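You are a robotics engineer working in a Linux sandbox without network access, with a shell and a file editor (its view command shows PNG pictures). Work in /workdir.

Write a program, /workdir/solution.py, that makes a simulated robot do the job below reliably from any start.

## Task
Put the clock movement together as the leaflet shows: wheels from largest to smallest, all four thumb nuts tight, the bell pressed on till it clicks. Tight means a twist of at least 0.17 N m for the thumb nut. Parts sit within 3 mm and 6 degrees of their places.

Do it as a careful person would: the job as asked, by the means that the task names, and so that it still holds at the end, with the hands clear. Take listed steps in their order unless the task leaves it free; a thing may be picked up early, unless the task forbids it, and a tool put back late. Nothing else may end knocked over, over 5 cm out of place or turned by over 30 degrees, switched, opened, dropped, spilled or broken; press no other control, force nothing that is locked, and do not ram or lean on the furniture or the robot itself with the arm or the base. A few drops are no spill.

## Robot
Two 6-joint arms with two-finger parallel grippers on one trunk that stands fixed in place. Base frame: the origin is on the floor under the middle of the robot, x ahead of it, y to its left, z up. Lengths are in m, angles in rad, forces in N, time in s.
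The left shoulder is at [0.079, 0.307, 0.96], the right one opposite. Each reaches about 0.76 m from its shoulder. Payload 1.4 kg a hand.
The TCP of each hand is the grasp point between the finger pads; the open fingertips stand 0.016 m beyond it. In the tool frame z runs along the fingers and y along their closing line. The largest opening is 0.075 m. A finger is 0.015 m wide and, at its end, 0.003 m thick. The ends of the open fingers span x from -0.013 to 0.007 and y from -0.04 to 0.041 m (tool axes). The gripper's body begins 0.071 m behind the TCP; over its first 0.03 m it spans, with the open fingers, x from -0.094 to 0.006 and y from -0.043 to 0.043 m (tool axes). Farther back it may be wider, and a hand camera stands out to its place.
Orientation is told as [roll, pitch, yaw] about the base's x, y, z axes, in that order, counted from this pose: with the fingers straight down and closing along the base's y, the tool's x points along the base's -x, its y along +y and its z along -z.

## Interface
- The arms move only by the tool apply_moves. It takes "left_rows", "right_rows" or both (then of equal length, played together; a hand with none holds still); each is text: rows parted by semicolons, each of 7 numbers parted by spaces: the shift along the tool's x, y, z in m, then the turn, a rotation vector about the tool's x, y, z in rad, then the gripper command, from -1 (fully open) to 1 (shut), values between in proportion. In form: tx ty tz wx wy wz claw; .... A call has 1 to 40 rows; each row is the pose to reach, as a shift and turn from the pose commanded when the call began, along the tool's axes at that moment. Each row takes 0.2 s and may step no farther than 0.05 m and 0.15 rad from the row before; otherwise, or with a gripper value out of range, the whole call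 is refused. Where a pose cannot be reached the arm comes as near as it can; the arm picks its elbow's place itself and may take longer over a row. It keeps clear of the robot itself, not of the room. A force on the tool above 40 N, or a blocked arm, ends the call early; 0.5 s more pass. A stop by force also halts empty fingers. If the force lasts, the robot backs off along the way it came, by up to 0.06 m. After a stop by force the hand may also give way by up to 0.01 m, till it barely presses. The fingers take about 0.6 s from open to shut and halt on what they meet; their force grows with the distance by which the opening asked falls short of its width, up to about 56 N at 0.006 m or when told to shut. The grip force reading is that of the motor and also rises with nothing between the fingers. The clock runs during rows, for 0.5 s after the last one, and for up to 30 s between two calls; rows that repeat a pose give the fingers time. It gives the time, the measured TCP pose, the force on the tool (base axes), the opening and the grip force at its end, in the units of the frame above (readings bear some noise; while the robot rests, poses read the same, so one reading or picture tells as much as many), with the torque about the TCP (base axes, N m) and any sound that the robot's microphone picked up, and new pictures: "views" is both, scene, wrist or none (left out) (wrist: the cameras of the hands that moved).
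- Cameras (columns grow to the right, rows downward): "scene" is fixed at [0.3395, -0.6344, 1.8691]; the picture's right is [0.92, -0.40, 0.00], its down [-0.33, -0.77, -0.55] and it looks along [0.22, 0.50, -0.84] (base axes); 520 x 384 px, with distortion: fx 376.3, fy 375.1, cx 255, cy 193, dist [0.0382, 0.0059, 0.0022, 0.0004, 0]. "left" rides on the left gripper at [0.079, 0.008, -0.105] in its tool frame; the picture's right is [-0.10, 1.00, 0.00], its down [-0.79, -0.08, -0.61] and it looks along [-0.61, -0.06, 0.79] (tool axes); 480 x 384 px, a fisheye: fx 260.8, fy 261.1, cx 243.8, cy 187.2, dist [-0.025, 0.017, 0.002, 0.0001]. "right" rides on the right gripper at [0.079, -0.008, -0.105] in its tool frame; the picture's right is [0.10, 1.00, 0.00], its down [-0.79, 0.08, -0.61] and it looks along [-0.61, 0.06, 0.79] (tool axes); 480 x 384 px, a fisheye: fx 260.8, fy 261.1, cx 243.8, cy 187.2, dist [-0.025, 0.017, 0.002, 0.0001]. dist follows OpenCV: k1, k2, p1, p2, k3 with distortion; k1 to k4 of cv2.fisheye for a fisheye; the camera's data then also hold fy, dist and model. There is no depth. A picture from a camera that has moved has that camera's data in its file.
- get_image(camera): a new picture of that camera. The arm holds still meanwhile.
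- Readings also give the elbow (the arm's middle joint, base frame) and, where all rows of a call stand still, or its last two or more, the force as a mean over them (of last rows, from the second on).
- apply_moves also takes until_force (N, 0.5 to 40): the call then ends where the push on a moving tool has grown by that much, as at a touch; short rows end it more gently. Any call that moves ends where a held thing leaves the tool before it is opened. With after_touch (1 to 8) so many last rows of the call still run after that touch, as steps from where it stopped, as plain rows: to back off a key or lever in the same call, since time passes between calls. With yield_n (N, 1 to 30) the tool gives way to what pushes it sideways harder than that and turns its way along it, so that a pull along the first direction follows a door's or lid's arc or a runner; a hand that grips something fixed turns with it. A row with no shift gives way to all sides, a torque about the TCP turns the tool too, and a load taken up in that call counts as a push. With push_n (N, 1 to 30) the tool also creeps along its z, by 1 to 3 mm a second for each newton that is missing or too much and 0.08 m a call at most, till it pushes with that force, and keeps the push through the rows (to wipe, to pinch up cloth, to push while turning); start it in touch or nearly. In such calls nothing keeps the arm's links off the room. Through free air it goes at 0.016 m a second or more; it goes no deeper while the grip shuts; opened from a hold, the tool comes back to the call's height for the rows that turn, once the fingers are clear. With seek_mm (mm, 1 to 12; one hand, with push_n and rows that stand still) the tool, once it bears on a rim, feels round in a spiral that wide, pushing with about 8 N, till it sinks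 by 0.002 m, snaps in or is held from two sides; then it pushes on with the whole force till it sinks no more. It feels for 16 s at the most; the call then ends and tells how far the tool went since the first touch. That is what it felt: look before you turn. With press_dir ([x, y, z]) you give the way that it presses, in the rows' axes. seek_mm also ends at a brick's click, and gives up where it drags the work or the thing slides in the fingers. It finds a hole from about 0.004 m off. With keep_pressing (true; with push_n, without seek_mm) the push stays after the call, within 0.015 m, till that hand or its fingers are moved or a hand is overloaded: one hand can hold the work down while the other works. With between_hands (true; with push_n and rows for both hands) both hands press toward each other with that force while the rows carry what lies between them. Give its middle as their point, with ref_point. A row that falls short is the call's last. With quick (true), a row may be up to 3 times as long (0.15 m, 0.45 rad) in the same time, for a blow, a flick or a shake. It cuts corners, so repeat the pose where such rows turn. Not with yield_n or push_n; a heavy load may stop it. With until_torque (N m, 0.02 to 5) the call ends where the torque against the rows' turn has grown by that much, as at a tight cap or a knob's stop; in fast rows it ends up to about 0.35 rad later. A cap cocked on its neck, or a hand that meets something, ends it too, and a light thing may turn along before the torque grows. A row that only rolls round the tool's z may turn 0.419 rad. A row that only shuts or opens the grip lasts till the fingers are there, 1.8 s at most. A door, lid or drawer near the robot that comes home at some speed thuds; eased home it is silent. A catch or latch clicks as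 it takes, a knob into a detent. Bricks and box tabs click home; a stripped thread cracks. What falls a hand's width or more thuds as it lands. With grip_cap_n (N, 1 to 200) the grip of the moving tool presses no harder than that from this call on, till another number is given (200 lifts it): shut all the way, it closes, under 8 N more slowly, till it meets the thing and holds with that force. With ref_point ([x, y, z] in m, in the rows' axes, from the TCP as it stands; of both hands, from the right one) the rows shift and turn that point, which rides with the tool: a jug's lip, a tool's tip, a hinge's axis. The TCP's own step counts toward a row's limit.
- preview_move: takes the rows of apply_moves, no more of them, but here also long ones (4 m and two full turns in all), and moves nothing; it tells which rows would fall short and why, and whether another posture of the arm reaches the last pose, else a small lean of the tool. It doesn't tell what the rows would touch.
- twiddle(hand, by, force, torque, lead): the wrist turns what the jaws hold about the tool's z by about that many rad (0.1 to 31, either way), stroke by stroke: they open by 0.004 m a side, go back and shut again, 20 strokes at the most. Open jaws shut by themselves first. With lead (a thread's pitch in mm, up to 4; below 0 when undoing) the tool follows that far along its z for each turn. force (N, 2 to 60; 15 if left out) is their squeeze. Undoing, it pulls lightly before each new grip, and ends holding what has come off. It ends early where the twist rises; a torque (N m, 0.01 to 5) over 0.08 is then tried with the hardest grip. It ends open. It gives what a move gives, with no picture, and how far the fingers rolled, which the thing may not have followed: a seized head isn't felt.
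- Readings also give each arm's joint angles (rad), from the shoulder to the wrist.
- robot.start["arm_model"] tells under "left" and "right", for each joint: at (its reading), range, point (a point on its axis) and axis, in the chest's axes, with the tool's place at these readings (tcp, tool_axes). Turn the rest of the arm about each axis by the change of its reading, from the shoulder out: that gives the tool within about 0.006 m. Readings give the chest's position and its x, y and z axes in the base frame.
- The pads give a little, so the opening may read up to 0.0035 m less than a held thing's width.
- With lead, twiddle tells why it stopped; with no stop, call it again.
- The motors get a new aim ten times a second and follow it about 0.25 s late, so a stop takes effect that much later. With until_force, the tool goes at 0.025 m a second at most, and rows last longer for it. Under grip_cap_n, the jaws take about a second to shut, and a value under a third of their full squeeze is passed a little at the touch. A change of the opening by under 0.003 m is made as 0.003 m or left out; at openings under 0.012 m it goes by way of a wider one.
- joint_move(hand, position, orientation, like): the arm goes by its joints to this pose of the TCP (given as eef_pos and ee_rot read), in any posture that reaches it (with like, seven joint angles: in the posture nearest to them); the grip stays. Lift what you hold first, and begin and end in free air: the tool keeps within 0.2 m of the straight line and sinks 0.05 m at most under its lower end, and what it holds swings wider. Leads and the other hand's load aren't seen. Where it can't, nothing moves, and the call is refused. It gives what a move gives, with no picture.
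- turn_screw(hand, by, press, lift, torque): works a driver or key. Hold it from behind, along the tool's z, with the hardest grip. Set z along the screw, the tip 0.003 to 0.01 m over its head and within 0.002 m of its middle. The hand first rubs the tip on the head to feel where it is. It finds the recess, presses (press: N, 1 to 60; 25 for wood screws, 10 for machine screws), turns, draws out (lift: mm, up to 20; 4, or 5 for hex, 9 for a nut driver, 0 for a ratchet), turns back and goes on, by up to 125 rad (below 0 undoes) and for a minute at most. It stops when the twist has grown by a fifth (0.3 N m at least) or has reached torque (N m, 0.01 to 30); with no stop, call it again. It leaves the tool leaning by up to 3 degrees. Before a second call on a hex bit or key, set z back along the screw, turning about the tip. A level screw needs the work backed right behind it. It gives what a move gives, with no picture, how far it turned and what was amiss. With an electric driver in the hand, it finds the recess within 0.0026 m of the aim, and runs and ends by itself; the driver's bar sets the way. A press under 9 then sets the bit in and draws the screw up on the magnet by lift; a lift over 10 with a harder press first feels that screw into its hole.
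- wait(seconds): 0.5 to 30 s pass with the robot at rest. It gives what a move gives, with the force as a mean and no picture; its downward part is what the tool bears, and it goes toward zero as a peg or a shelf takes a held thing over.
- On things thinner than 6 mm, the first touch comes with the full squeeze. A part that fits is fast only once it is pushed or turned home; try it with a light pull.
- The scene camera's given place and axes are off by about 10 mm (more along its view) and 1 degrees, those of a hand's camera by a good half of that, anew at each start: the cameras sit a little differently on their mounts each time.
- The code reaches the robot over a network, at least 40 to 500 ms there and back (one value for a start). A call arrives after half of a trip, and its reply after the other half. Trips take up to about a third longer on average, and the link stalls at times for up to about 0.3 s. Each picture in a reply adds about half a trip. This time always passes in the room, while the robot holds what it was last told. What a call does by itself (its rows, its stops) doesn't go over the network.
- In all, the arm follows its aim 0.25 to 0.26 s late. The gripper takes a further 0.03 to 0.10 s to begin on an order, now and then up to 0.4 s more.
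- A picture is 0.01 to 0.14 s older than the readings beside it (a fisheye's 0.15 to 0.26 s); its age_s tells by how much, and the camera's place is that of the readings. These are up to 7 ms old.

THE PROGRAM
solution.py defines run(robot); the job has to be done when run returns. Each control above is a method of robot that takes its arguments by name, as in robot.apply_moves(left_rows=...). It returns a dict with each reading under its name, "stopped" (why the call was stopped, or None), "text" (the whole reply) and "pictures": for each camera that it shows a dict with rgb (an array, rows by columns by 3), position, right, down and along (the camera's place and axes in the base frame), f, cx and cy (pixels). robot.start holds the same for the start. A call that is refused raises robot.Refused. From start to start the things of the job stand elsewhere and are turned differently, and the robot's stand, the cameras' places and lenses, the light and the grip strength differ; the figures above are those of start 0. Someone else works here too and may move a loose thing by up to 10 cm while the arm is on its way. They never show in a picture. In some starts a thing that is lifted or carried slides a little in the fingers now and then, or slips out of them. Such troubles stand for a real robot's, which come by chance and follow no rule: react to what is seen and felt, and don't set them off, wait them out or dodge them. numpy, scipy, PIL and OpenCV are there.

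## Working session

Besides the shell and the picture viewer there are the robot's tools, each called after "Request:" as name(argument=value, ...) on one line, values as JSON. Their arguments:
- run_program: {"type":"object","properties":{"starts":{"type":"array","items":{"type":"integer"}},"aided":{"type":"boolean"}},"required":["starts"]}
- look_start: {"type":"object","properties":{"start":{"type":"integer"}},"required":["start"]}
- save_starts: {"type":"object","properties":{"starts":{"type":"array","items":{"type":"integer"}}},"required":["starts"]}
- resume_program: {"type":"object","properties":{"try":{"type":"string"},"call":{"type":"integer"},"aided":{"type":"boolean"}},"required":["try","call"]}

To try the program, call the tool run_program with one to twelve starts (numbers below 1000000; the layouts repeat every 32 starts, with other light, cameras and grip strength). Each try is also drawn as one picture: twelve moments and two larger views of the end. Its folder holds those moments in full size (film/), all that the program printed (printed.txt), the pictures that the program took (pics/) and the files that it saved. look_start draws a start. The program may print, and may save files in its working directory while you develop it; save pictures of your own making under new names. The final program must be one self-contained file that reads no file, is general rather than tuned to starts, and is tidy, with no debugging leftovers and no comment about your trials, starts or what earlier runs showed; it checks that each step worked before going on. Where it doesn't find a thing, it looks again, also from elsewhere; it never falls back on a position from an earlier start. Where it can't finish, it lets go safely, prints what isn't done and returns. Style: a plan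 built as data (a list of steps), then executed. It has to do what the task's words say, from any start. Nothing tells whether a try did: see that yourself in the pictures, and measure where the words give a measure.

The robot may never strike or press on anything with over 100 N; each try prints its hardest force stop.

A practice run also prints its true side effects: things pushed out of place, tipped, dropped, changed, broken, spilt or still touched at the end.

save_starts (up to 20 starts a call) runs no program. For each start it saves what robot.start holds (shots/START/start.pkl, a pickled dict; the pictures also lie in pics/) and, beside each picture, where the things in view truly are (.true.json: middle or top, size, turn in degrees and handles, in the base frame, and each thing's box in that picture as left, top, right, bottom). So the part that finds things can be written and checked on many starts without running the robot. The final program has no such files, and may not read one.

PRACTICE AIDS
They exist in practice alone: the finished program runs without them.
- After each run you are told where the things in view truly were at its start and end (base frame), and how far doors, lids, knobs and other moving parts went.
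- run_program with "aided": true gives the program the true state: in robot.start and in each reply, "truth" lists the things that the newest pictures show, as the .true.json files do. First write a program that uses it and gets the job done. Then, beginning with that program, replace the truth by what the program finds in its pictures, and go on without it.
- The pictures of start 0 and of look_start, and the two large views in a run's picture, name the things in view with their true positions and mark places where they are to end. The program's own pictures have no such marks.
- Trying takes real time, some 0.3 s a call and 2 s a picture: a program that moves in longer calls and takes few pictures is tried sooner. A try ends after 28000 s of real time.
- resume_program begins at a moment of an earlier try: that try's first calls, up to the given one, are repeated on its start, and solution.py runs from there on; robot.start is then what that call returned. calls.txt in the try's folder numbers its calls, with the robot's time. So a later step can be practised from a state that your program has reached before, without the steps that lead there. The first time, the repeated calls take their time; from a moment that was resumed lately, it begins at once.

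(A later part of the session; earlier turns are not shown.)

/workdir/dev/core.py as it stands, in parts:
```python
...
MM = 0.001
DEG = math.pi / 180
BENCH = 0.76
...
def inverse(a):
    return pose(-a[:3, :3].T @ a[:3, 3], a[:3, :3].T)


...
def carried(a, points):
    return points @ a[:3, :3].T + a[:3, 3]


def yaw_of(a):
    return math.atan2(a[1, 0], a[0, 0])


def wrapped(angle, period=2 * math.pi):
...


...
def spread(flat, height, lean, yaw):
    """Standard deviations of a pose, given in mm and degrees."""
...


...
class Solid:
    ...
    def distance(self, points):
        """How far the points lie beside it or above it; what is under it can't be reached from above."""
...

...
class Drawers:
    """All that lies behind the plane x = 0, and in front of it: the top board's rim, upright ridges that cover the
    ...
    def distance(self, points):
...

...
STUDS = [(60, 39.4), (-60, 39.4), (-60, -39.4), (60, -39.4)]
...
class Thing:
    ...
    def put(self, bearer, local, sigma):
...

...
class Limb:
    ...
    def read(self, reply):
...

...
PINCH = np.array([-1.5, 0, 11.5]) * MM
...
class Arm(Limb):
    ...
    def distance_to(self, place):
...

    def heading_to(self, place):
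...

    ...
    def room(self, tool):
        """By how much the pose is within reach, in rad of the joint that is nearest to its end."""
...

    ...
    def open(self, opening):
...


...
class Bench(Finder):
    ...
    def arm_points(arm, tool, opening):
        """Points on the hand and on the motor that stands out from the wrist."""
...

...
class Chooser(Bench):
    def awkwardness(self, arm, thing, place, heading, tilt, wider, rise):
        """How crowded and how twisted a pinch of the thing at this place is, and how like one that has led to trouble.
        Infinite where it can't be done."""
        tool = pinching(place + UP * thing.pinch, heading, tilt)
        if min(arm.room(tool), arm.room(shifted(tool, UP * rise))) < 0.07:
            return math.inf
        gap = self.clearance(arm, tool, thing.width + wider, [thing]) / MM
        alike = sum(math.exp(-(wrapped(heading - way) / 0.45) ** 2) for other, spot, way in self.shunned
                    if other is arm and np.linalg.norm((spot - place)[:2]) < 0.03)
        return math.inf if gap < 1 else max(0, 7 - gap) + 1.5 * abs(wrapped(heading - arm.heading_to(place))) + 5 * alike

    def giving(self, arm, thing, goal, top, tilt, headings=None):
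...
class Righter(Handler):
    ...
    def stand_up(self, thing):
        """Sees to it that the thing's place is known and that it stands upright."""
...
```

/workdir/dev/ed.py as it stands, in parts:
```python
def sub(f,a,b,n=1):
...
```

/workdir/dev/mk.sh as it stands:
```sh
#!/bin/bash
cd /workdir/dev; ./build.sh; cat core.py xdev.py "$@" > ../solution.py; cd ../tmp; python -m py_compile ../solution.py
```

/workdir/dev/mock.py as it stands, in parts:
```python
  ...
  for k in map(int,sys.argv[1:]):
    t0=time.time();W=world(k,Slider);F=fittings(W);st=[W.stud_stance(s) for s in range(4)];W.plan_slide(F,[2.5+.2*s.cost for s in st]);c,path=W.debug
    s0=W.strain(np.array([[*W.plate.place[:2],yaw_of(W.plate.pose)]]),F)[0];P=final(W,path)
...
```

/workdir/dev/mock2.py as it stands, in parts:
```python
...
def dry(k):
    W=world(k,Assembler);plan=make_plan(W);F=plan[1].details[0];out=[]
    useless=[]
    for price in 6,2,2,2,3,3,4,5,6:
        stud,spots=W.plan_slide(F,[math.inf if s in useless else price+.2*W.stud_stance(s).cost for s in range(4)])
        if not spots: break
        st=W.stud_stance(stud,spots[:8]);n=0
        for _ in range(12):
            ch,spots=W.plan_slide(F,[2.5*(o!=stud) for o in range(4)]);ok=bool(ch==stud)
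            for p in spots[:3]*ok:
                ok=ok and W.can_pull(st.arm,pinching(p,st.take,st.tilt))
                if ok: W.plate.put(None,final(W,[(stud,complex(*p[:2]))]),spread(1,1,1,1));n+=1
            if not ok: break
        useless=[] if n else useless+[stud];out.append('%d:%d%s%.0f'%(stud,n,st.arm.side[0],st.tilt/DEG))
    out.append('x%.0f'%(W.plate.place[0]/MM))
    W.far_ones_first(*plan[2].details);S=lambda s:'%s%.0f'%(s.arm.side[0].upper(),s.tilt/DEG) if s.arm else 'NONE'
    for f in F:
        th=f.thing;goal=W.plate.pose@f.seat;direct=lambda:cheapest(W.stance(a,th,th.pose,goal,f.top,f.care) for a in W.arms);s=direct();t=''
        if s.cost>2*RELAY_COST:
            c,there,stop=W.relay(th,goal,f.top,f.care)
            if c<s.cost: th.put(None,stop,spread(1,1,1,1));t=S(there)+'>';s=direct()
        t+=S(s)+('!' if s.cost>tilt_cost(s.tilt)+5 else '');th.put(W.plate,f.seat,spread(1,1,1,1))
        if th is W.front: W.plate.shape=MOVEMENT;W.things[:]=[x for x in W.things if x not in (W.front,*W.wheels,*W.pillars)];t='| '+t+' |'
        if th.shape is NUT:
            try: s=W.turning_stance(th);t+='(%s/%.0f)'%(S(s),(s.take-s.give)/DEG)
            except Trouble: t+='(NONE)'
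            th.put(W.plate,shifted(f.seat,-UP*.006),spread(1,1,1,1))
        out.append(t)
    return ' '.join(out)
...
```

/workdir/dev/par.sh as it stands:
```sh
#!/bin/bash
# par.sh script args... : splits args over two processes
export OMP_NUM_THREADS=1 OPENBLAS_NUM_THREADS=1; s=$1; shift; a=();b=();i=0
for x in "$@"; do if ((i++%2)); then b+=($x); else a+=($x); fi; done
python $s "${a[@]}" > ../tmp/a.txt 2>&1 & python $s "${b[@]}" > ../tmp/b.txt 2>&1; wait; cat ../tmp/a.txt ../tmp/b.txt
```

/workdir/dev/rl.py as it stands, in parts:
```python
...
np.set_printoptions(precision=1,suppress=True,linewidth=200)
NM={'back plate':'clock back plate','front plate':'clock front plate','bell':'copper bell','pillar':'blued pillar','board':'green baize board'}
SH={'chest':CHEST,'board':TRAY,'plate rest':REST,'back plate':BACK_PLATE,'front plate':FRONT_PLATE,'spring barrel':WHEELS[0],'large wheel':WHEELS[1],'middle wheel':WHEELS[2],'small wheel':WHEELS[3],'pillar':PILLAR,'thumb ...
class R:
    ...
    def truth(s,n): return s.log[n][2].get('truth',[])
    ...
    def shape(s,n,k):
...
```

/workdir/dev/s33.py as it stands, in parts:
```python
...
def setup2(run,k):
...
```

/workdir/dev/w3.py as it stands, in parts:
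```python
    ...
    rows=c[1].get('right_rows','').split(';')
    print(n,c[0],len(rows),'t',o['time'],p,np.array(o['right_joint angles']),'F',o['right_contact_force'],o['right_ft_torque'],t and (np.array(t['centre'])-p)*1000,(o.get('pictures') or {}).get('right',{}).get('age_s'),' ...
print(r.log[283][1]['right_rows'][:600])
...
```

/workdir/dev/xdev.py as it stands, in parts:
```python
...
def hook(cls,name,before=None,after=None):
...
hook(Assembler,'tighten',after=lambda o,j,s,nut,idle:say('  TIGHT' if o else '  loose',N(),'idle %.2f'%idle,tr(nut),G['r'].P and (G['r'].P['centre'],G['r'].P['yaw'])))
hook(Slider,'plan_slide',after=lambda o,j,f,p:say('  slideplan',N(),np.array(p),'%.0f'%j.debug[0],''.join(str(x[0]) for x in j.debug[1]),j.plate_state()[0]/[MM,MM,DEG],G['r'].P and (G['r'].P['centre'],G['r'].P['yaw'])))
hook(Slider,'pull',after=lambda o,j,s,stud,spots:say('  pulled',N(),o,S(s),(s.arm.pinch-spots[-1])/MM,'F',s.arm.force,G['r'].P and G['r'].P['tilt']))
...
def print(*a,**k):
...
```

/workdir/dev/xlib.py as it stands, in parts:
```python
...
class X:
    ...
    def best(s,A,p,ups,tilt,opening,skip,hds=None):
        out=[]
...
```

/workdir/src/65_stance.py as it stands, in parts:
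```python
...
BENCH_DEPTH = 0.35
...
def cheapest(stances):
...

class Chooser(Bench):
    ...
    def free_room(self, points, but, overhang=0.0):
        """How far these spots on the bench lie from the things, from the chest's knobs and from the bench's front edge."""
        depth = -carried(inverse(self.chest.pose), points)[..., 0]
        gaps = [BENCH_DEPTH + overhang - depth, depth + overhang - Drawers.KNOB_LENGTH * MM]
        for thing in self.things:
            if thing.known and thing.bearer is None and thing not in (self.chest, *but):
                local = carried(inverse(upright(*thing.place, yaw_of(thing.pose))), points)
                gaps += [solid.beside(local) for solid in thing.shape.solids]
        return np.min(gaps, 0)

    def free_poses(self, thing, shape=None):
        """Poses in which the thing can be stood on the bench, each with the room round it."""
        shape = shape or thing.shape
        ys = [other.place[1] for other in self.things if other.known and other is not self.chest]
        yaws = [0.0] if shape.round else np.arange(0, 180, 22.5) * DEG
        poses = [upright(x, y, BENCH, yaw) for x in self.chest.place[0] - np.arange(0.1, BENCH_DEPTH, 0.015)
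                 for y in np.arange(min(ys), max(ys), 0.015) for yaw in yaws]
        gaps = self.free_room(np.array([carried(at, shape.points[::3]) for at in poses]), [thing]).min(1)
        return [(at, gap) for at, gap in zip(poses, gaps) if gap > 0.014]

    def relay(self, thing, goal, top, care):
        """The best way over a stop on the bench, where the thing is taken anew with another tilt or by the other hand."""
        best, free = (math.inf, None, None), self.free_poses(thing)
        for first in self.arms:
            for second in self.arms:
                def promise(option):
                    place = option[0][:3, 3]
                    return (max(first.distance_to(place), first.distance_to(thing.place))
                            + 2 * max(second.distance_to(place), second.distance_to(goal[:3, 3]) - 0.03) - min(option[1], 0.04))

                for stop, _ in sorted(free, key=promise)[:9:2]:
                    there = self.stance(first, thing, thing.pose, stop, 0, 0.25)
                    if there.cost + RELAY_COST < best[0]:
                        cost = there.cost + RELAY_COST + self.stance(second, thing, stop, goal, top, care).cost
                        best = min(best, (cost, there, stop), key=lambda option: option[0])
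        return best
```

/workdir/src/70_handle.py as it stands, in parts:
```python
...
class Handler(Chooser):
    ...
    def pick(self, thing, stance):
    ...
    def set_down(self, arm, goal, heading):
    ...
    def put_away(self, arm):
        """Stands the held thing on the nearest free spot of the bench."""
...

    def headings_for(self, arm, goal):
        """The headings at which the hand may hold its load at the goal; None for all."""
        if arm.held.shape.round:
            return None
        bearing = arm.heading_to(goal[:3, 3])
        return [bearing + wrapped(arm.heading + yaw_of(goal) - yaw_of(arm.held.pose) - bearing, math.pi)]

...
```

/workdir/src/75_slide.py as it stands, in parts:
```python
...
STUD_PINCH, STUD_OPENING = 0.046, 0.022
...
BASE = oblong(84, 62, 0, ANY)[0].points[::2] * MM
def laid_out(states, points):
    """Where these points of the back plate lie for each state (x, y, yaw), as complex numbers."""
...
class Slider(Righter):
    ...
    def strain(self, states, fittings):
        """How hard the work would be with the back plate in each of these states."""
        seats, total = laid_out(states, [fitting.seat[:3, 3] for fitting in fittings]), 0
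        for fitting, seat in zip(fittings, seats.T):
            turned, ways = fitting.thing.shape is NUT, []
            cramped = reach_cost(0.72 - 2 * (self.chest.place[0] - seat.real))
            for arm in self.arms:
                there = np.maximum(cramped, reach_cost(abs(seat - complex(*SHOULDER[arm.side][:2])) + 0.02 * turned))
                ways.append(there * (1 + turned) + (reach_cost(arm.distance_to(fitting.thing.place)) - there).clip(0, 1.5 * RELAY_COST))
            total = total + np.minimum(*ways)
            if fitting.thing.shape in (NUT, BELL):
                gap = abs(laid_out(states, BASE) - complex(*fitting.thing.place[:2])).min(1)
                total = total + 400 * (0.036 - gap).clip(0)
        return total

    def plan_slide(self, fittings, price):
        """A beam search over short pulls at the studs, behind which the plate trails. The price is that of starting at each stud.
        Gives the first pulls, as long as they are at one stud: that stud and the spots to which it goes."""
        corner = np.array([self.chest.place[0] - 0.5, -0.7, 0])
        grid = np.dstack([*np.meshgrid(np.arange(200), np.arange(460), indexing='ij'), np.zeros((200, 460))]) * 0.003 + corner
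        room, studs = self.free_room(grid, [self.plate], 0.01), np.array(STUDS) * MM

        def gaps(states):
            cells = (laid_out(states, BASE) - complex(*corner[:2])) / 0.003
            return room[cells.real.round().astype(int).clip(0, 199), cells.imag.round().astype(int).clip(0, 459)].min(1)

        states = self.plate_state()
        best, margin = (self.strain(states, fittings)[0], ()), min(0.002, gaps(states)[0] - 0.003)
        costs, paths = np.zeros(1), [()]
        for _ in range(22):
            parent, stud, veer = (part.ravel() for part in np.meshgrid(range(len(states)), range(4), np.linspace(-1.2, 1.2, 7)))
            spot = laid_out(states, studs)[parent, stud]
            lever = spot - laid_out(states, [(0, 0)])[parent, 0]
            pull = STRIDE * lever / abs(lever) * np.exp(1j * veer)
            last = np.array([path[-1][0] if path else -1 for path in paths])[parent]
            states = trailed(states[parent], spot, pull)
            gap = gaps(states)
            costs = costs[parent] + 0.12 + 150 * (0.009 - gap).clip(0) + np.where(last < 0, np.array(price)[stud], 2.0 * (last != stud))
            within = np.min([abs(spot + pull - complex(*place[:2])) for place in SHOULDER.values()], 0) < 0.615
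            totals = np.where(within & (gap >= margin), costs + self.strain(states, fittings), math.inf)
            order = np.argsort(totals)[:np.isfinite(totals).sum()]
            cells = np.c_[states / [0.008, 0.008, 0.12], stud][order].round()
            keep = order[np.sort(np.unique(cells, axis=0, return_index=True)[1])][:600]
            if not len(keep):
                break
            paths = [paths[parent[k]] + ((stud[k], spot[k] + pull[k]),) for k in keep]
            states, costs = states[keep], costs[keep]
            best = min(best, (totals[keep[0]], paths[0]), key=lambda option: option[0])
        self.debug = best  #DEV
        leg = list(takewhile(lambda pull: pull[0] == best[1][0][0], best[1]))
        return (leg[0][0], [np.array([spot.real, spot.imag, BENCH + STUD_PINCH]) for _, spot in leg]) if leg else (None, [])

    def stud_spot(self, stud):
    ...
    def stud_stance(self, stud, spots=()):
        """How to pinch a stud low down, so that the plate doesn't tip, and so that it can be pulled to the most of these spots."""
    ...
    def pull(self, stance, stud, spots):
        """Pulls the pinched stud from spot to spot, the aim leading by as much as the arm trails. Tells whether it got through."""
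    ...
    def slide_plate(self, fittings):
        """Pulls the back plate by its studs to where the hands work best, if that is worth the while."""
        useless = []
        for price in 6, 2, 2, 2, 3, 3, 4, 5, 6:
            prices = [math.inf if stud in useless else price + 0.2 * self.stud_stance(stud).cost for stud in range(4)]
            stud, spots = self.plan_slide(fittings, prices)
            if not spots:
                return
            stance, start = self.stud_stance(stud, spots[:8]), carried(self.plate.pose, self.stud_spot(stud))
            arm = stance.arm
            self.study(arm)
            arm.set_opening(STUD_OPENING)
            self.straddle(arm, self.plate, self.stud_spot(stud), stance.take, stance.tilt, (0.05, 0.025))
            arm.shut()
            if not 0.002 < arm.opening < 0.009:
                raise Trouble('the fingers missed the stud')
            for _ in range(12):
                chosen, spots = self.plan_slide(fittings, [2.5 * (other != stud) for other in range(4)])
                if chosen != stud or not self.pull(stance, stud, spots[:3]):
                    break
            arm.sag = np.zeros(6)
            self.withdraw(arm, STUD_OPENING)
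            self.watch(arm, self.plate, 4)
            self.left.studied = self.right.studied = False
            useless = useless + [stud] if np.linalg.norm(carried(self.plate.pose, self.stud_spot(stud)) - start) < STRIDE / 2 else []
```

View /workdir/tmp/m.png

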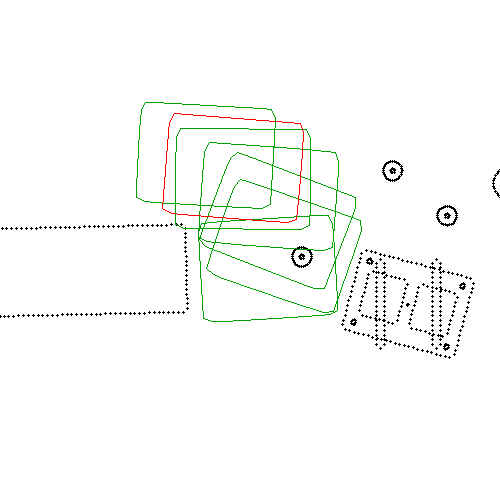

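```bash
cd /workdir/dev; cat > /tmp/e12.py <<'EOF'
import sys,re;sys.path.insert(0,'/workdir/dev')
from ed import sub
sub('65_stance.py','''        """How far these spots on the bench lie from the things, from the chest's knobs and from the bench's front edge."""
        depth = -carried(inverse(self.chest.pose), points)[..., 0]
        gaps = [BENCH_DEPTH + overhang - depth, depth + overhang - Drawers.KNOB_LENGTH * MM]
''','''        """How far these spots on the bench lie from the chest's knobs or the bench's front edge, and how far from the things."""
        depth, gaps = -carried(inverse(self.chest.pose), points)[..., 0], []
''')
sub('65_stance.py',"""        return np.min(gaps, 0)
""","""        return np.array([np.minimum(BENCH_DEPTH - depth, depth - Drawers.KNOB_LENGTH * MM) + overhang, np.min(gaps, 0)])
""")
sub('65_stance.py',"for at in poses]), [thing]).min(1)","for at in poses]), [thing]).min((0, 2))")
sub('75_slide.py','''    def plan_slide(self, fittings, price):
        """A beam search over short pulls at the studs, behind which the plate trails. The price is that of starting at each stud.
        Gives the first pulls, as long as they are at one stud: that stud and the spots to which it goes."""
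''','''    def plan_slide(self, fittings, price, but=()):
        """A beam search over short pulls at the studs, behind which the plate trails. The price is that of starting at each stud.
        Gives the cost and the pulls, each as the stud, the spot to which it goes and the plate's state there."""
''')
sub('75_slide.py',"self.free_room(grid, [self.plate], 0.01)","self.free_room(grid, [self.plate, *but], 0.01)")
sub('75_slide.py',"return room[cells.real.round().astype(int).clip(0, 199), cells.imag.round().astype(int).clip(0, 459)].min(1)","return room[:, cells.real.round().astype(int).clip(0, 199), cells.imag.round().astype(int).clip(0, 459)].min(2)")
sub('75_slide.py',"min(0.002, gaps(states)[0] - 0.003)","np.minimum(0.002, gaps(states) - 0.002)")
sub('75_slide.py',"range(22)","range(40)")
sub('75_slide.py',"""            costs = costs[parent] + 0.12 + 150 * (0.009 - gap).clip(0) + np.where(last < 0, np.array(price)[stud], 2.0 * (last != stud))
""","""            costs = (costs[parent] + 0.12 + 150 * (0.009 - gap).clip(0).sum(0)
                     + np.where(last < 0, np.array(price)[stud], 2.0 * (last != stud)))
""")
sub('75_slide.py',"within & (gap >= margin)","within & (gap >= margin).all(0)")
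sub('75_slide.py',"((stud[k], spot[k] + pull[k]),)","((stud[k], spot[k] + pull[k], states[k]),)")
sub('75_slide.py','''        self.debug = best  #DEV
        leg = list(takewhile(lambda pull: pull[0] == best[1][0][0], best[1]))
        return (leg[0][0], [np.array([spot.real, spot.imag, BENCH + STUD_PINCH]) for _, spot in leg]) if leg else (None, [])
''','''        return best

    def first_leg(self, fittings, price):
        """The first pulls of the best slide, as long as they are at one stud: that stud and the spots to which it goes."""
        _, pulls = self.plan_slide(fittings, price)
        leg = list(takewhile(lambda pull: pull[0] == pulls[0][0], pulls))
        return (leg[0][0], [np.array([spot.real, spot.imag, BENCH + STUD_PINCH]) for _, spot, _ in leg]) if leg else (None, [])

    def stud_prices(self, price):
        return [price + 0.2 * self.stud_stance(stud).cost for stud in range(len(STUDS))]

    def make_way(self, fittings):
        """Moves the nuts and the bell aside, where they bar the back plate's way."""
        small, prices = self.nuts + [self.bell], self.stud_prices(6)
        for thing in small:
            self.stand_up(thing)
        cost, pulls = self.plan_slide(fittings, prices, small)
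        if not pulls or self.plan_slide(fittings, prices)[0] < cost + 8:
            return
        way = np.array([state for _, _, state in pulls])
        for thing in small:
            if abs(laid_out(way, BASE) - complex(*thing.place[:2])).min() < thing.shape.solids[0].radius * MM + 0.01:
                self.move_aside(thing, way[:, :2])

    def move_aside(self, thing, way):
        """Stands the thing on a handy spot off this way of the back plate's middle, if there is one."""
        def remoteness(option):
            place = option[0][:3, 3]
            return (max(0.42, min(arm.distance_to(place) for arm in self.arms)) + 0.3 * np.linalg.norm(place - thing.place)
                    - 2 * min(option[1], 0.04))

        free = [option for option in self.free_poses(thing) if np.linalg.norm(way - option[0][:2, 3], axis=1).min() > 0.14]
        for goal, _ in sorted(free, key=remoteness)[:40:4]:
            stance = cheapest(self.stance(arm, thing, thing.pose, goal, 0, 0.25) for arm in self.arms)
            if stance.arm:
                self.pick(thing, stance)
                self.set_down(stance.arm, goal, stance.give)
                return
''')
sub('75_slide.py','''        useless = []
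        for price in 6, 2, 2, 2, 3, 3, 4, 5, 6:
            prices = [math.inf if stud in useless else price + 0.2 * self.stud_stance(stud).cost for stud in range(4)]
            stud, spots = self.plan_slide(fittings, prices)
''','''        self.empty_hands()
        self.make_way(fittings)
        useless = []
        for price in 6, 2, 2, 2, 3, 3, 4, 5, 6:
            prices = [math.inf if stud in useless else cost for stud, cost in enumerate(self.stud_prices(price))]
            stud, spots = self.first_leg(fittings, prices)
''')
sub('75_slide.py',"chosen, spots = self.plan_slide(","chosen, spots = self.first_leg(")
sub('70_handle.py','''    def headings_for(self, arm, goal):''','''    def empty_hands(self):
        for arm in self.arms:
            if arm.held:
                self.put_away(arm)

    def headings_for(self, arm, goal):''')
sub('78_assemble.py',"""        for arm in self.arms:
            if arm.held:
                self.put_away(arm)
            if not arm.parked:""","""        self.empty_hands()
        for arm in self.arms:
            if not arm.parked:""")
s=open('/workdir/dev/xdev.py').read()
s=s.replace("'%.0f'%j.debug[0],''.join(str(x[0]) for x in j.debug[1])","'%.0f'%o[0],''.join(str(x[0]) for x in o[1])").replace("hook(Slider,'plan_slide',after=lambda o,j,f,p:","hook(Slider,'plan_slide',after=lambda o,j,f,p,*a:")
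open('/workdir/dev/xdev.py','w').write(s)
s=open('/workdir/dev/mock2.py').read()
s=s.replace("W.plan_slide(","W.first_leg(").replace("    useless=[]\n","""    useless=[];held=[]
    W.pick=lambda t,s:held.append(t)
    def sd(arm,goal,h): t=held.pop();out.append('[%s>%s]'%((t.place[:2]/MM).round(),(goal[:2,3]/MM).round()));t.put(None,goal,spread(1,1,1,1))
    W.set_down=sd;W.make_way(F)
""",1)
open('/workdir/dev/mock2.py','w').write(s)
EOF
python /tmp/e12.py; ./mk.sh; grep -n "def final" -A8 mock.py; timeout 560 ./par.sh mock2.py 27 29 20 28 9 10 30 0 | cut -c1-200
```

```text
29:def final(W,path):
30-    P=W.plate.pose
31-    for stud,spot in path:
32-        s=complex(*carried(P,np.array([*STUDS[stud],0])*MM)[:2]);l=s-complex(*P[:2,3]);t=(l.conjugate()*(spot-s)).imag/(.055**2+abs(l)**2);m=spot-l*np.exp(1j*t);P=upright(m.real,m.imag,BENCH,yaw_of(P)+t)
33-    return P
34-if __name__=='__main__':
35-  for k in map(int,sys.argv[1:]):
36-    t0=time.time();W=world(k,Slider);F=fittings(W);st=[W.stud_stance(s) for s in range(4)];W.plan_slide(F,[2.5+.2*s.cost for s in st]);c,path=W.debug
37-    s0=W.strain(np.array([[*W.plate.place[:2],yaw_of(W.plate.pose)]]),F)[0];P=final(W,path)
27 [[ 487. -179.]>[ 414. -438.]] 3:2r20 0:1r41 3:8r17 2:7r17 1:9r17 x422 L17 L20 R23 R14 R8 R14 L23 L11 | R8 | R14(R8/140) R8(R8/140) R8(R8/140) R8(L8/140) R17 t122
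20 0:17r29 1:5r17 0:4l17 x455 L17 L11 L11 L11 L29 L14 L17 L8 | R11 | R32>R11(R11/140) R29!(L11/140) R8(R8/140) R14(L8/140) R41>R17 t82
9 1:15l17 0:3l17 x453 L8 L8 L8 L8 L8 L20 L8 L8 | R17 | R47>L8(L8/140) R41>R17(R23/120) R35>L8(L8/140) R20>R8(L8/140) R20 t56
30 1:17r26 0:3l17 x415 L11 L8 L8 L8 L8 L23 L8 L11 | R8 | R23!(L8/140) R23>R8(R8/140) R8(L8/140) R8(L8/140) R8 t61
29 2:6l17 1:2l29 1:3l38 2:5l17 1:20l29 x453 L8 L8 L8 L8 L8 L8 L8 L8 | L26 | R8>L8(L8/140) R8>L8(L8/140) R8>L8(L8/140) R8>L8(L8/140) R8>L8 t131
28 3:12l23 2:6l17 x466 L8 L14 L8 L14 L11 L26 L8 L11 | R17 | R32!(L11/140) R17(R23/120) R20(L8/140) R8(L8/140) R26 t59
10 3:7l17 0:1r17 2:6l17 x492 L11 L17 L14 L20 L17 L29 L8 L17 | R32 | R44>R35!(L20/120) R20(R26/100) R23!(L8/140) R8(R8/140) R23 t64
0 2:2l17 x465 L20 L26 R38>R8 L32 R20 L26 L32 L14 | R8 | R35>R8(R8/140) R35>R17(R20/120) R20>R8(R8/140) R8(R8/140) R35>R8 t38
```

```bash
cd /workdir; grep -n -m1 -B14 -A3 "did not get round" runs/023_start133/log.txt | cut -c1-170; grep -n -m1 -B8 -A2 "blocked" runs/023_start133/log.txt | cut -c1-170; python -c "
import py_compile;py_compile.compile('solution.py')"; diff <(cat src/[0-9]*.py dev/xdev.py) solution.py && echo same
```

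```text
403-   centre 613 [-0.8 -0.1  1.8]
404-   stroke 616 3 twists [43. 43.] open [23.7] true [60. 40. 76.] tilt 0 yaw -80.0 est [60.3 39.9 74.6]
405-  TIGHT 619 idle 0.06 true [60. 40. 76.] tilt 0 yaw -80.0 est [60.3 39.9 74.6] ([0.389, 0.009, 0.803], -40.0)
406-    look 620 r bb:93 bpl:54 tnn:74 tnn:83 play [-0.2  1.6  0.6] 
407-STEP 13 620 t1552 real3480 screw thumb nut 2 tight
408-  PICK 620 thumb nut right t11 take43 give35 c4.1 [300.5 -72.5 760.7]
409-    look 621 r prr:87 bpl:57 tnn:76 bb:55 play [-1.7  0.4 -1.9] 
410-    look 622 r prr:84 tnn:83 play [-1.5 -0.4 -1.7] 
411-    look 623 r prr:86 tnn:79 play [-1.   0.1 -1.3] 
412-    look 624 r prr:80 tnn:81 play [-0.9 -0.8 -1.2] 
413-    look 625 r prr:82 tnn:83 play [-0.6 -0.8 -1.4] 
414-    look 626 r prr:82 tnn:84 play [-0.3 -0.7 -1.1] 
415-    look 627 r prr:84 tnn:83 play [-0.2 -0.7 -0.9] 
416-    look 628 r prr:82 tnn:82 play [-0.2 -0.7 -0.8] 
417:PRINT 628 Trouble with "screw thumb nut 2 tight": the fingers did not get round the thumb nut
418-  PICK 632 thumb nut right t11 take43 give35 c4.1 [300.8 -72.3 760.7]
419-    look 633 r prr:87 bpl:60 tnn:77 bb:59 play [0.2 0.6 0.1] 
420-    look 634 r prr:86 tnn:84 play [ 0.1  0.8 -0.5] 
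418-  PICK 632 thumb nut right t11 take43 give35 c4.1 [300.8 -72.3 760.7]
419-    look 633 r prr:87 bpl:60 tnn:77 bb:59 play [0.2 0.6 0.1] 
420-    look 634 r prr:86 tnn:84 play [ 0.1  0.8 -0.5] 
421-    look 635 r prr:83 tnn:84 play [-0.   0.7  0.4] 
422-    look 636 r prr:80 tnn:85 play [ 0.1  0.1 -0.1] 
423-    look 643 r prr:85 tnn:83 play [-0.4 -1.4 -1.4] 
424-    look 650 r prr:84 tnn:79 play [-0.5 -2.  -2. ] 
425-    look 657 r prr:79 tnn:82 play [-0.3 -0.9 -2.4] 
426:  !! 662 apply_moves stopped in row 7 (right hand): the arm was blocked (hand on something outside); the commanded pose is now the measured one None
427-PRINT 662 Trouble with "screw thumb nut 2 tight": the right arm was stopped (stopped in row 7 (right hand): the arm was blocked (hand on something outside); the comma
428-  PICK 666 thumb nut left t11 take-58 give-48 c4.1 [296.8 -74.6 760.7]
same
```

```bash
cd /workdir/dev; cat > s78.py <<'EOF'
from s33 import *
r,job,plan=setup2('023_start133',13);th=plan[13].details[0].thing;arm=job.right
for n in (622,623,624,626,628,636,643,650,657):
    l=r.looks[n];T=l['tool'];o=r.log[n][2];pts=job.arm_points(arm,T,l['opening']);G={}
    for t in job.things:
        if t.known and t is not th and t is not job.chest:
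            near=pts[pts[:,2]<BENCH+.14];d=t.shape.distance(carried(inverse(t.pose),near));G[t.name]=min(G.get(t.name,(9,)),(round(d.min()/MM,1),tuple((carried(inverse(T),near[d.argmin()])/MM).round())))
    k=job.things.index(th);print(n,(carried(T,PINCH)-l['things'][k][1][:3,3])/MM,'F',o['right_contact_force'],'Tq',o['right_ft_torque'],*[(m,G[m][0],[int(x) for x in G[m][1]]) for m in sorted(G,key=G.get)[:2]])
print(job.rest.place/MM,yaw_of(job.rest.pose)/DEG,[(t['name'],t['centre'],t['yaw']) for t in r.truth(621) if 'centre' in t and t['name'] in ('plate rest','clock back plate','thumb nut')])
EOF
python s78.py
```

```text
Traceback (most recent call last):
  File "/workdir/dev/s78.py", line 8, in <module>
    k=job.things.index(th);print(n,(carried(T,PINCH)-l['things'][k][1][:3,3])/MM,'F',o['right_contact_force'],'Tq',o['right_ft_torque'],*[(m,G[m][0],[int(x) for x in G[m][1]]) for m in sorted(G,key=G.get)[:2]])
                                                                                                                                                                      ~~~~^^^
IndexError: tuple index out of range
```

```bash
cd /workdir/dev; sed -i 's/G.get(t.name,(9,))/G.get(t.name,(999,))/' s78.py; python s78.py
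```

```text
622 [ 1.3 -1.1 45.6] F [-0.4, 0.2, -0.7] Tq [0.01, 0.02, 0.01] ('back plate', np.float64(20.5), [-42, 23, -31]) ('plate rest', np.float64(47.5), [6, -28, 0])
623 [ 0.4  1.2 24.2] F [0.8, -0.8, -0.1] Tq [0.01, -0.02, 0.01] ('back plate', np.float64(10.1), [-54, 26, -40]) ('plate rest', np.float64(44.9), [6, -32, -16])
624 [ 2.8  4.  18.6] F [0.0, -0.3, 3.0] Tq [0.24, 0.01, 0.06] ('back plate', np.float64(6.0), [-54, 25, -40]) ('plate rest', np.float64(44.1), [6, -35, -23])
626 [ 1.6  4.1 17.4] F [-1.5, -2.5, 7.3] Tq [0.58, -0.1, 0.06] ('back plate', np.float64(6.8), [-54, 25, -40]) ('plate rest', np.float64(44.1), [6, -35, -23])
628 [ 1.1  4.3 17. ] F [-2.4, -2.2, 9.2] Tq [0.7, -0.09, 0.1] ('back plate', np.float64(6.8), [-54, 25, -40]) ('plate rest', np.float64(44.3), [6, -35, -23])
636 [ 1.6  2.  15.9] F [-1.0, -0.6, 2.3] Tq [0.19, -0.07, 0.02] ('back plate', np.float64(8.1), [-54, 26, -40]) ('plate rest', np.float64(42.1), [6, -35, -23])
643 [-0.8  1.5 14. ] F [-2.6, -4.9, 11.7] Tq [0.82, -0.15, 0.07] ('back plate', np.float64(8.9), [-54, 25, -40]) ('plate rest', np.float64(41.6), [6, -38, -31])
650 [-1.7  1.7 14. ] F [-3.6, -5.6, 20.7] Tq [1.19, -0.77, -0.1] ('back plate', np.float64(8.3), [-62, -26, -50]) ('plate rest', np.float64(41.1), [6, -38, -31])
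657 [-0.7  3.1 12.1] F [-3.3, -5.8, 28.3] Tq [1.41, -1.1, -0.04] ('back plate', np.float64(5.7), [-62, -22, -50]) ('plate rest', np.float64(39.9), [6, -38, -31])
[ 336.3 -185.2  760.3] 92.74949756045952 [('clock back plate', [0.389, 0.009, 0.803], -40.0), ('thumb nut', [0.37, -0.319, 0.767], -160.0), ('thumb nut', [0.461, 0.001, 0.843], -81.0), ('thumb nut', [0.39, -0.393, 0.767], 57.0), ('thumb nut', [0.319, -0.067, 0.767], 43.0), ('plate rest', [0.358, -0.179, 0.765], -86.0)]
```

```bash
cd /workdir/dev; cat > /tmp/e13.py <<'EOF'
import sys,re;sys.path.insert(0,'/workdir/dev')
from ed import sub
sub('65_stance.py',"""        return math.inf if gap < 1 else max(0, 7 - gap) + 1.5 * abs(wrapped(heading - arm.heading_to(place))) + 5 * alike
""","""        crowded = np.interp(gap, (1, 7, 16), (6.5, 0.9, 0), left=math.inf)
        return crowded + 1.5 * abs(wrapped(heading - arm.heading_to(place))) + 5 * alike
""")
EOF
python /tmp/e13.py; ./mk.sh; rm -rf ../src_024; cp -r ../src ../src_024; ./par.sh mock2.py 13 0 | cut -c1-200; python -m pyflakes core.py 2>/dev/null | head
```

```text
13 x424 L11 L11 L11 L14 L11 L23 L8 L11 | R17 | R38>L8(L8/140) R8(R8/140) R8(L8/140) R8(R8/140) R8 t24
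0 2:2l17 x465 L20 L26 L26 L32 R20 L26 L8>R8 L14 | R8 | R35>R8(R8/140) R35>R17!(R20/120) R20!(R8/140) R8(R8/140) R35>R8 t76
```

```bash
cd /workdir; ls; wc -l src/*.py solution.py; ls dev | head -100
```

```text
__pycache__
dev
pics
runs
shots
solution.py
src
src_019
src_020
src_020b
src_023
src_023b
src_024
start0
tmp
   125 src/10_math.py
   334 src/20_shapes.py
   198 src/30_vision.py
   172 src/40_belief.py
    92 src/45_sight.py
   203 src/50_arm.py
   169 src/55_find.py
   153 src/60_bench.py
   111 src/65_stance.py
   295 src/70_handle.py
    70 src/72_right.py
   186 src/75_slide.py
   233 src/78_assemble.py
    59 src/80_plan.py
  2503 solution.py
  4903 total
arm0.py
ba0.py
ba1.py
ba2.py
ba3.py
build.sh
cam.py
core.py
core_old.py
crop.py
data.py
e1.py
e2.py
e3.py
e4.py
e5.py
ed.py
explib.py
f1.py
fit0.py
kin.py
kin0.py
lay.py
mk.sh
mock.py
mock2.py
mock3.py
mock4.py
mock5.py
mont.py
par.sh
plot.py
rl.py
rp.py
s1.py
s10.py
s11.py
s12.py
s13.py
s14.py
s15.py
s16.py
s17.py
s18.py
s19.py
s2.py
s20.py
s21.py
s3.py
s30.py
s31.py
s32.py
s33.py
s4.py
s40.py
s41.py
s42.py
s43.py
s44.py
s45.py
s5.py
s50.py
s51.py
s52.py
s53.py
s54.py
s55.py
s56.py
s57.py
s58.py
s6.py
s60.py
s61.py
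s62.py
s63.py
s64.py
s65.py
s66.py
s67.py
s68.py
s69.py
s7.py
s70.py
s71.py
s72.py
s73.py
s74.py
s75.py
s76.py
s77.py
s78.py
s8.py
s9.py
t1.py
t2.py
t3.py
t4.py
t5.py
t6.py
t7.py
```

```bash
cd /workdir; cat dev/mk.sh dev/build.sh; cat dev/xdev.py | head -150; python -c "import solution; print('ok')"
```

```text
#!/bin/bash
cd /workdir/dev; ./build.sh; cat core.py xdev.py "$@" > ../solution.py; cd ../tmp; python -m py_compile ../solution.py
#!/bin/bash
cd /workdir/src; cat [0-9]*.py > ../dev/core.py
import pickle,time,traceback
np.set_printoptions(precision=1,suppress=True,linewidth=220)
LOGF=open('log.txt','w');G={}
def say(*a): print(*a,file=LOGF,flush=True)
NM={'back plate':'clock back plate','front plate':'clock front plate','bell':'copper bell','pillar':'blued pillar','board':'green baize board'}
class Log:
    def __init__(s,robot):
        s.r=robot;s.start=robot.start;s.Refused=robot.Refused;s.log=[('start',{},s.slim(robot.start))];s.T=robot.start.get('truth',[]);s.looks=[];s.states=[];s.t=0;s.P=None
    def slim(s,o):
        o=dict(o);o.pop('text',None)
        if o.get('pictures'): o['pictures']={k:{a:b for a,b in v.items() if a!='rgb'} for k,v in o['pictures'].items()}
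        return o
    def __getattr__(s,n):
        f=getattr(s.r,n)
        def g(**k):
            out=f(**k);s.log.append((n,k,s.slim(out)));s.t=out.get('time',s.t)
            if out.get('pictures'): s.T=out.get('truth',[])
            for t in s.T:
                if t['name']=='clock back plate': s.P=t
            if out.get('stopped') or out.get('heard'): say('  !!',len(s.log)-1,n,out.get('stopped'),out.get('heard'))
            return out
        return g
    def save(s): pickle.dump(s.log,open('log.pkl','wb'));pickle.dump((s.looks,s.states),open('looks.pkl','wb'))
def N(): return len(G['r'].log)-1
def true(th):
    L=[t for t in G['r'].T if t['name']==NM.get(th.name,th.name) and 'centre' in t]
    return min(L,key=lambda t:np.linalg.norm(th.place+UP*.01-t['centre'])) if L else None
def tr(th):
    t=true(th);P=G['r'].P
    if not t or not P or 'foot_top_z' not in t: return ''
    rel=spin(-UP*P['yaw']*DEG)@(np.array([*t['centre'][:2],t['foot_top_z'][0]])-[*P['centre'][:2],BENCH])/MM
    return 'true %s tilt %s yaw %s est %s'%(rel.round(),t['tilt'],t['yaw'],carried(inverse(G['job'].plate.pose),th.place)/MM)
def short(t): return (t.name[0]+t.name.split()[-1][0]+t.name[6:7]).strip()
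def hook(cls,name,before=None,after=None):
    raw=cls.__dict__[name];f=raw.__func__ if isinstance(raw,staticmethod) else raw
    def g(*a,**k):
        if before: before(*a,**k)
        out=f(*a,**k)
        if after: after(out,*a,**k)
        return out
    setattr(cls,name,staticmethod(g) if isinstance(raw,staticmethod) else g)
def S(s): return '%s t%.0f take%.0f give%.0f c%.1f'%(s.arm.side,s.tilt/DEG,s.take/DEG,s.give/DEG,s.cost)
def looked(lk,job,arm,*a,**k):
    say('    look',N(),arm.side[0],' '.join('%s:%.0f%s'%(short(t),f.score*100,'' if f.good else '-') for t,f in lk.fits.items()),'play',step_between(np.eye(4),arm.play.value)[:3]/MM,tr(arm.held) if arm.held else '')
    G['r'].looks.append(dict(n=N(),side=arm.side,mount=arm.mount.value,opening=arm.opening,camera=arm.camera,tool=arm.pose,held=job.things.index(arm.held) if arm.held else None,offsets=arm.offsets.value,closed=job.plate.shape is MOVEMENT,
        things=[(t.name,t.pose,t.known,(lk.fits[t].score,lk.fits[t].pose) if t in lk.fits else None) for t in job.things],tilts=[getattr(t.shape,'tilt',None) for t in job.things]))
hook(Handler,'look',after=looked)
hook(Handler,'pick',lambda j,th,s:say('  PICK',N(),th.name,S(s),th.place/MM),lambda o,j,th,s:say('  picked',N(),'open %.1f'%(s.arm.opening/MM),'pinch',carried(th.local.value,UP*th.pinch)/MM,tr(th)))
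hook(Handler,'centre',after=lambda o,j,arm,th,spot,*a:say('   centre',N(),(arm.pinch-carried(th.pose,spot))/MM))
hook(Handler,'take_aim',after=lambda o,j,arm,goal,h:say('   aim',N(),j.miss(arm,arm.joints,goal())/MM))
hook(Handler,'sink',after=lambda o,j,arm,level,depth:say('   SINK',N(),'%.1f'%((arm.held.place[2]-level)/MM),'F',arm.force))
hook(Handler,'put_over',after=lambda o,j,arm,f,h:say('  over',N(),j.off_seat(f)/MM,'seat',f.seat[:3,3]/MM,tr(f.thing)))
hook(Handler,'lower',after=lambda o,j,arm,f,h:say('  lowered',N(),j.off_seat(f)/MM,'F',arm.force,'open %.1f'%(arm.opening/MM),tr(f.thing)))
hook(Handler,'set_down',lambda j,arm,g,h:say('  SETDOWN',N(),g[:3,3]/MM))
hook(Assembler,'mount',after=lambda o,j,f:say('  MOUNTED',N(),j.off_seat(f)/MM,tr(f.thing)))
hook(Assembler,'run_down',lambda j,s,*a:say('  RUN',N(),S(s)),lambda o,j,s,nut,most,idle:say('  ran',N(),'%.2f turns'%(o/6.283),'idle',(np.array(idle)*100).round(),tr(nut)))
hook(Assembler,'follow_nut',lambda j,nut,a:say('   stroke',N(),'%.0f'%(a/DEG),'twists',(np.array(G.pop('tw',[]))*100).round(),'open',[round(x.opening/MM,1) for x in j.arms if not x.parked],tr(nut)))
hook(Assembler,'tighten',after=lambda o,j,s,nut,idle:say('  TIGHT' if o else '  loose',N(),'idle %.2f'%idle,tr(nut),G['r'].P and (G['r'].P['centre'],G['r'].P['yaw'])))
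hook(Slider,'plan_slide',after=lambda o,j,f,p,*a:say('  slideplan',N(),np.array(p),'%.0f'%o[0],''.join(str(x[0]) for x in o[1]),j.plate_state()[0]/[MM,MM,DEG],G['r'].P and (G['r'].P['centre'],G['r'].P['yaw'])))
hook(Slider,'pull',after=lambda o,j,s,stud,spots:say('  pulled',N(),o,S(s),(s.arm.pinch-spots[-1])/MM,'F',s.arm.force,G['r'].P and G['r'].P['tilt']))
def tw(th):
    t=true(th);return 'true %s tilt %s'%(np.array(t['centre'])/MM,t['tilt']) if t else ''
def es(th): return 'est %s tilt %.0f yaw %.0f'%(th.place/MM,getattr(th.shape,'tilt',0)/DEG,yaw_of(th.pose)/DEG)
hook(Bench,'look_for',lambda j,th:say('  LOOKFOR',N(),th.name),lambda o,j,th:say('  FOUND',N(),es(th),tw(th)))
hook(Finder,'find_fallen',after=lambda o,j,th,looks:say('  fallen?',N(),len(looks),o,es(th)))
hook(Righter,'roll_over',lambda j,th:say('  ROLL',N(),es(th),tw(th)),lambda o,j,th:say('  rolled',N(),es(th),tw(th)))
hook(Finder,'take_stock',after=lambda o,j,looks:say('  stock',N(),' '.join('%s%s'%(short(t),(t.place[:2]/MM).round().astype(int) if t.known else '?') for t in j.things if t.bearer is None)))
_tw=Arm.twist.fget
def _twist(a): v=_tw(a);G.setdefault('tw',[]).append(v);return v
Arm.twist=property(_twist)
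_bias=Arm.bias
def _b(a,f): say('   press',N(),'%.0f'%-f[2],a.force,a.pinch/MM);return _bias(a,f)
Arm.bias=_b
def print(*a,**k):
    if k: return __import__('builtins').print(*a,**k)
    say('PRINT',N(),*a);__import__('builtins').print(*a)
ARM=('claw','parked','synced','aim','sag','sag_gain','studied','joints','opening')
def snapshot(job,plan):
    allt=G['all'];ix=lambda b:None if b is None else b.side if isinstance(b,Arm) else allt.index(b)
    return dict(n=N(),belief=job.belief.state(),things=[(ix(t.bearer),t.found) for t in allt],screwed=[t.screwed for t in allt],closed=job.plate.shape is MOVEMENT,arms=[{k:getattr(a,k) for k in ARM} for a in job.arms],fit=[(allt.index(f.thing),f.seat) for f in plan[1].details[0]])
def restore(job,plan,st):
    allt=G['all'];job.belief.restore(st['belief'])
    for t,(b,f) in zip(allt,st['things']): t.bearer=None if b is None else getattr(job,b) if isinstance(b,str) else allt[b];t.found=f
    for a,d in zip(job.arms,st['arms']): a.__dict__.update(d)
    for t,v in zip(allt,st.get("screwed",[])): t.screwed=v;t.fast=v>1.5
    for f,(k,seat) in zip(plan[1].details[0],st['fit']): f.thing=allt[k];f.seat=seat
    if st['closed']: job.plate.shape=MOVEMENT;job.things[:]=[t for t in job.things if t not in (job.front,*job.wheels,*job.pillars)]
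RESUME=None;SKIP=lambda step:False
_mp,_att,_run=make_plan,attempt,run
def make_plan(job):
    G['job']=job;G['all']=list(job.things);G['plan']=plan=_mp(job)
    if RESUME: restore(job,plan,RESUME[1]);return [s for s in plan[RESUME[0]:] if not SKIP(s)]
    return [s for s in plan if not SKIP(s)]
def attempt(job,step,*a):
    k=[id(s) for s in G['plan']].index(id(step));say('STEP',k,N(),'t%.0f'%G['r'].t,'real%.0f'%(time.time()-G['t0']),step.words);G['r'].states.append((k,snapshot(job,G['plan'])));out=_att(job,step,*a);G['r'].save();return out
def run(robot):
    G['r']=r=Log(robot);G['t0']=time.time()
    if RESUME:
        for h in SHOULDER:
            if h not in r.start.get('pictures',{}): r.start.setdefault('pictures',{})[h]=r.get_image(camera=h)['pictures'][h]
    try: _run(r)
    except Exception: say('CRASH',traceback.format_exc());raise
    finally: r.save();say('END',N(),'t%.0f'%r.t,'real%.0f'%(time.time()-G['t0']))
ok
```

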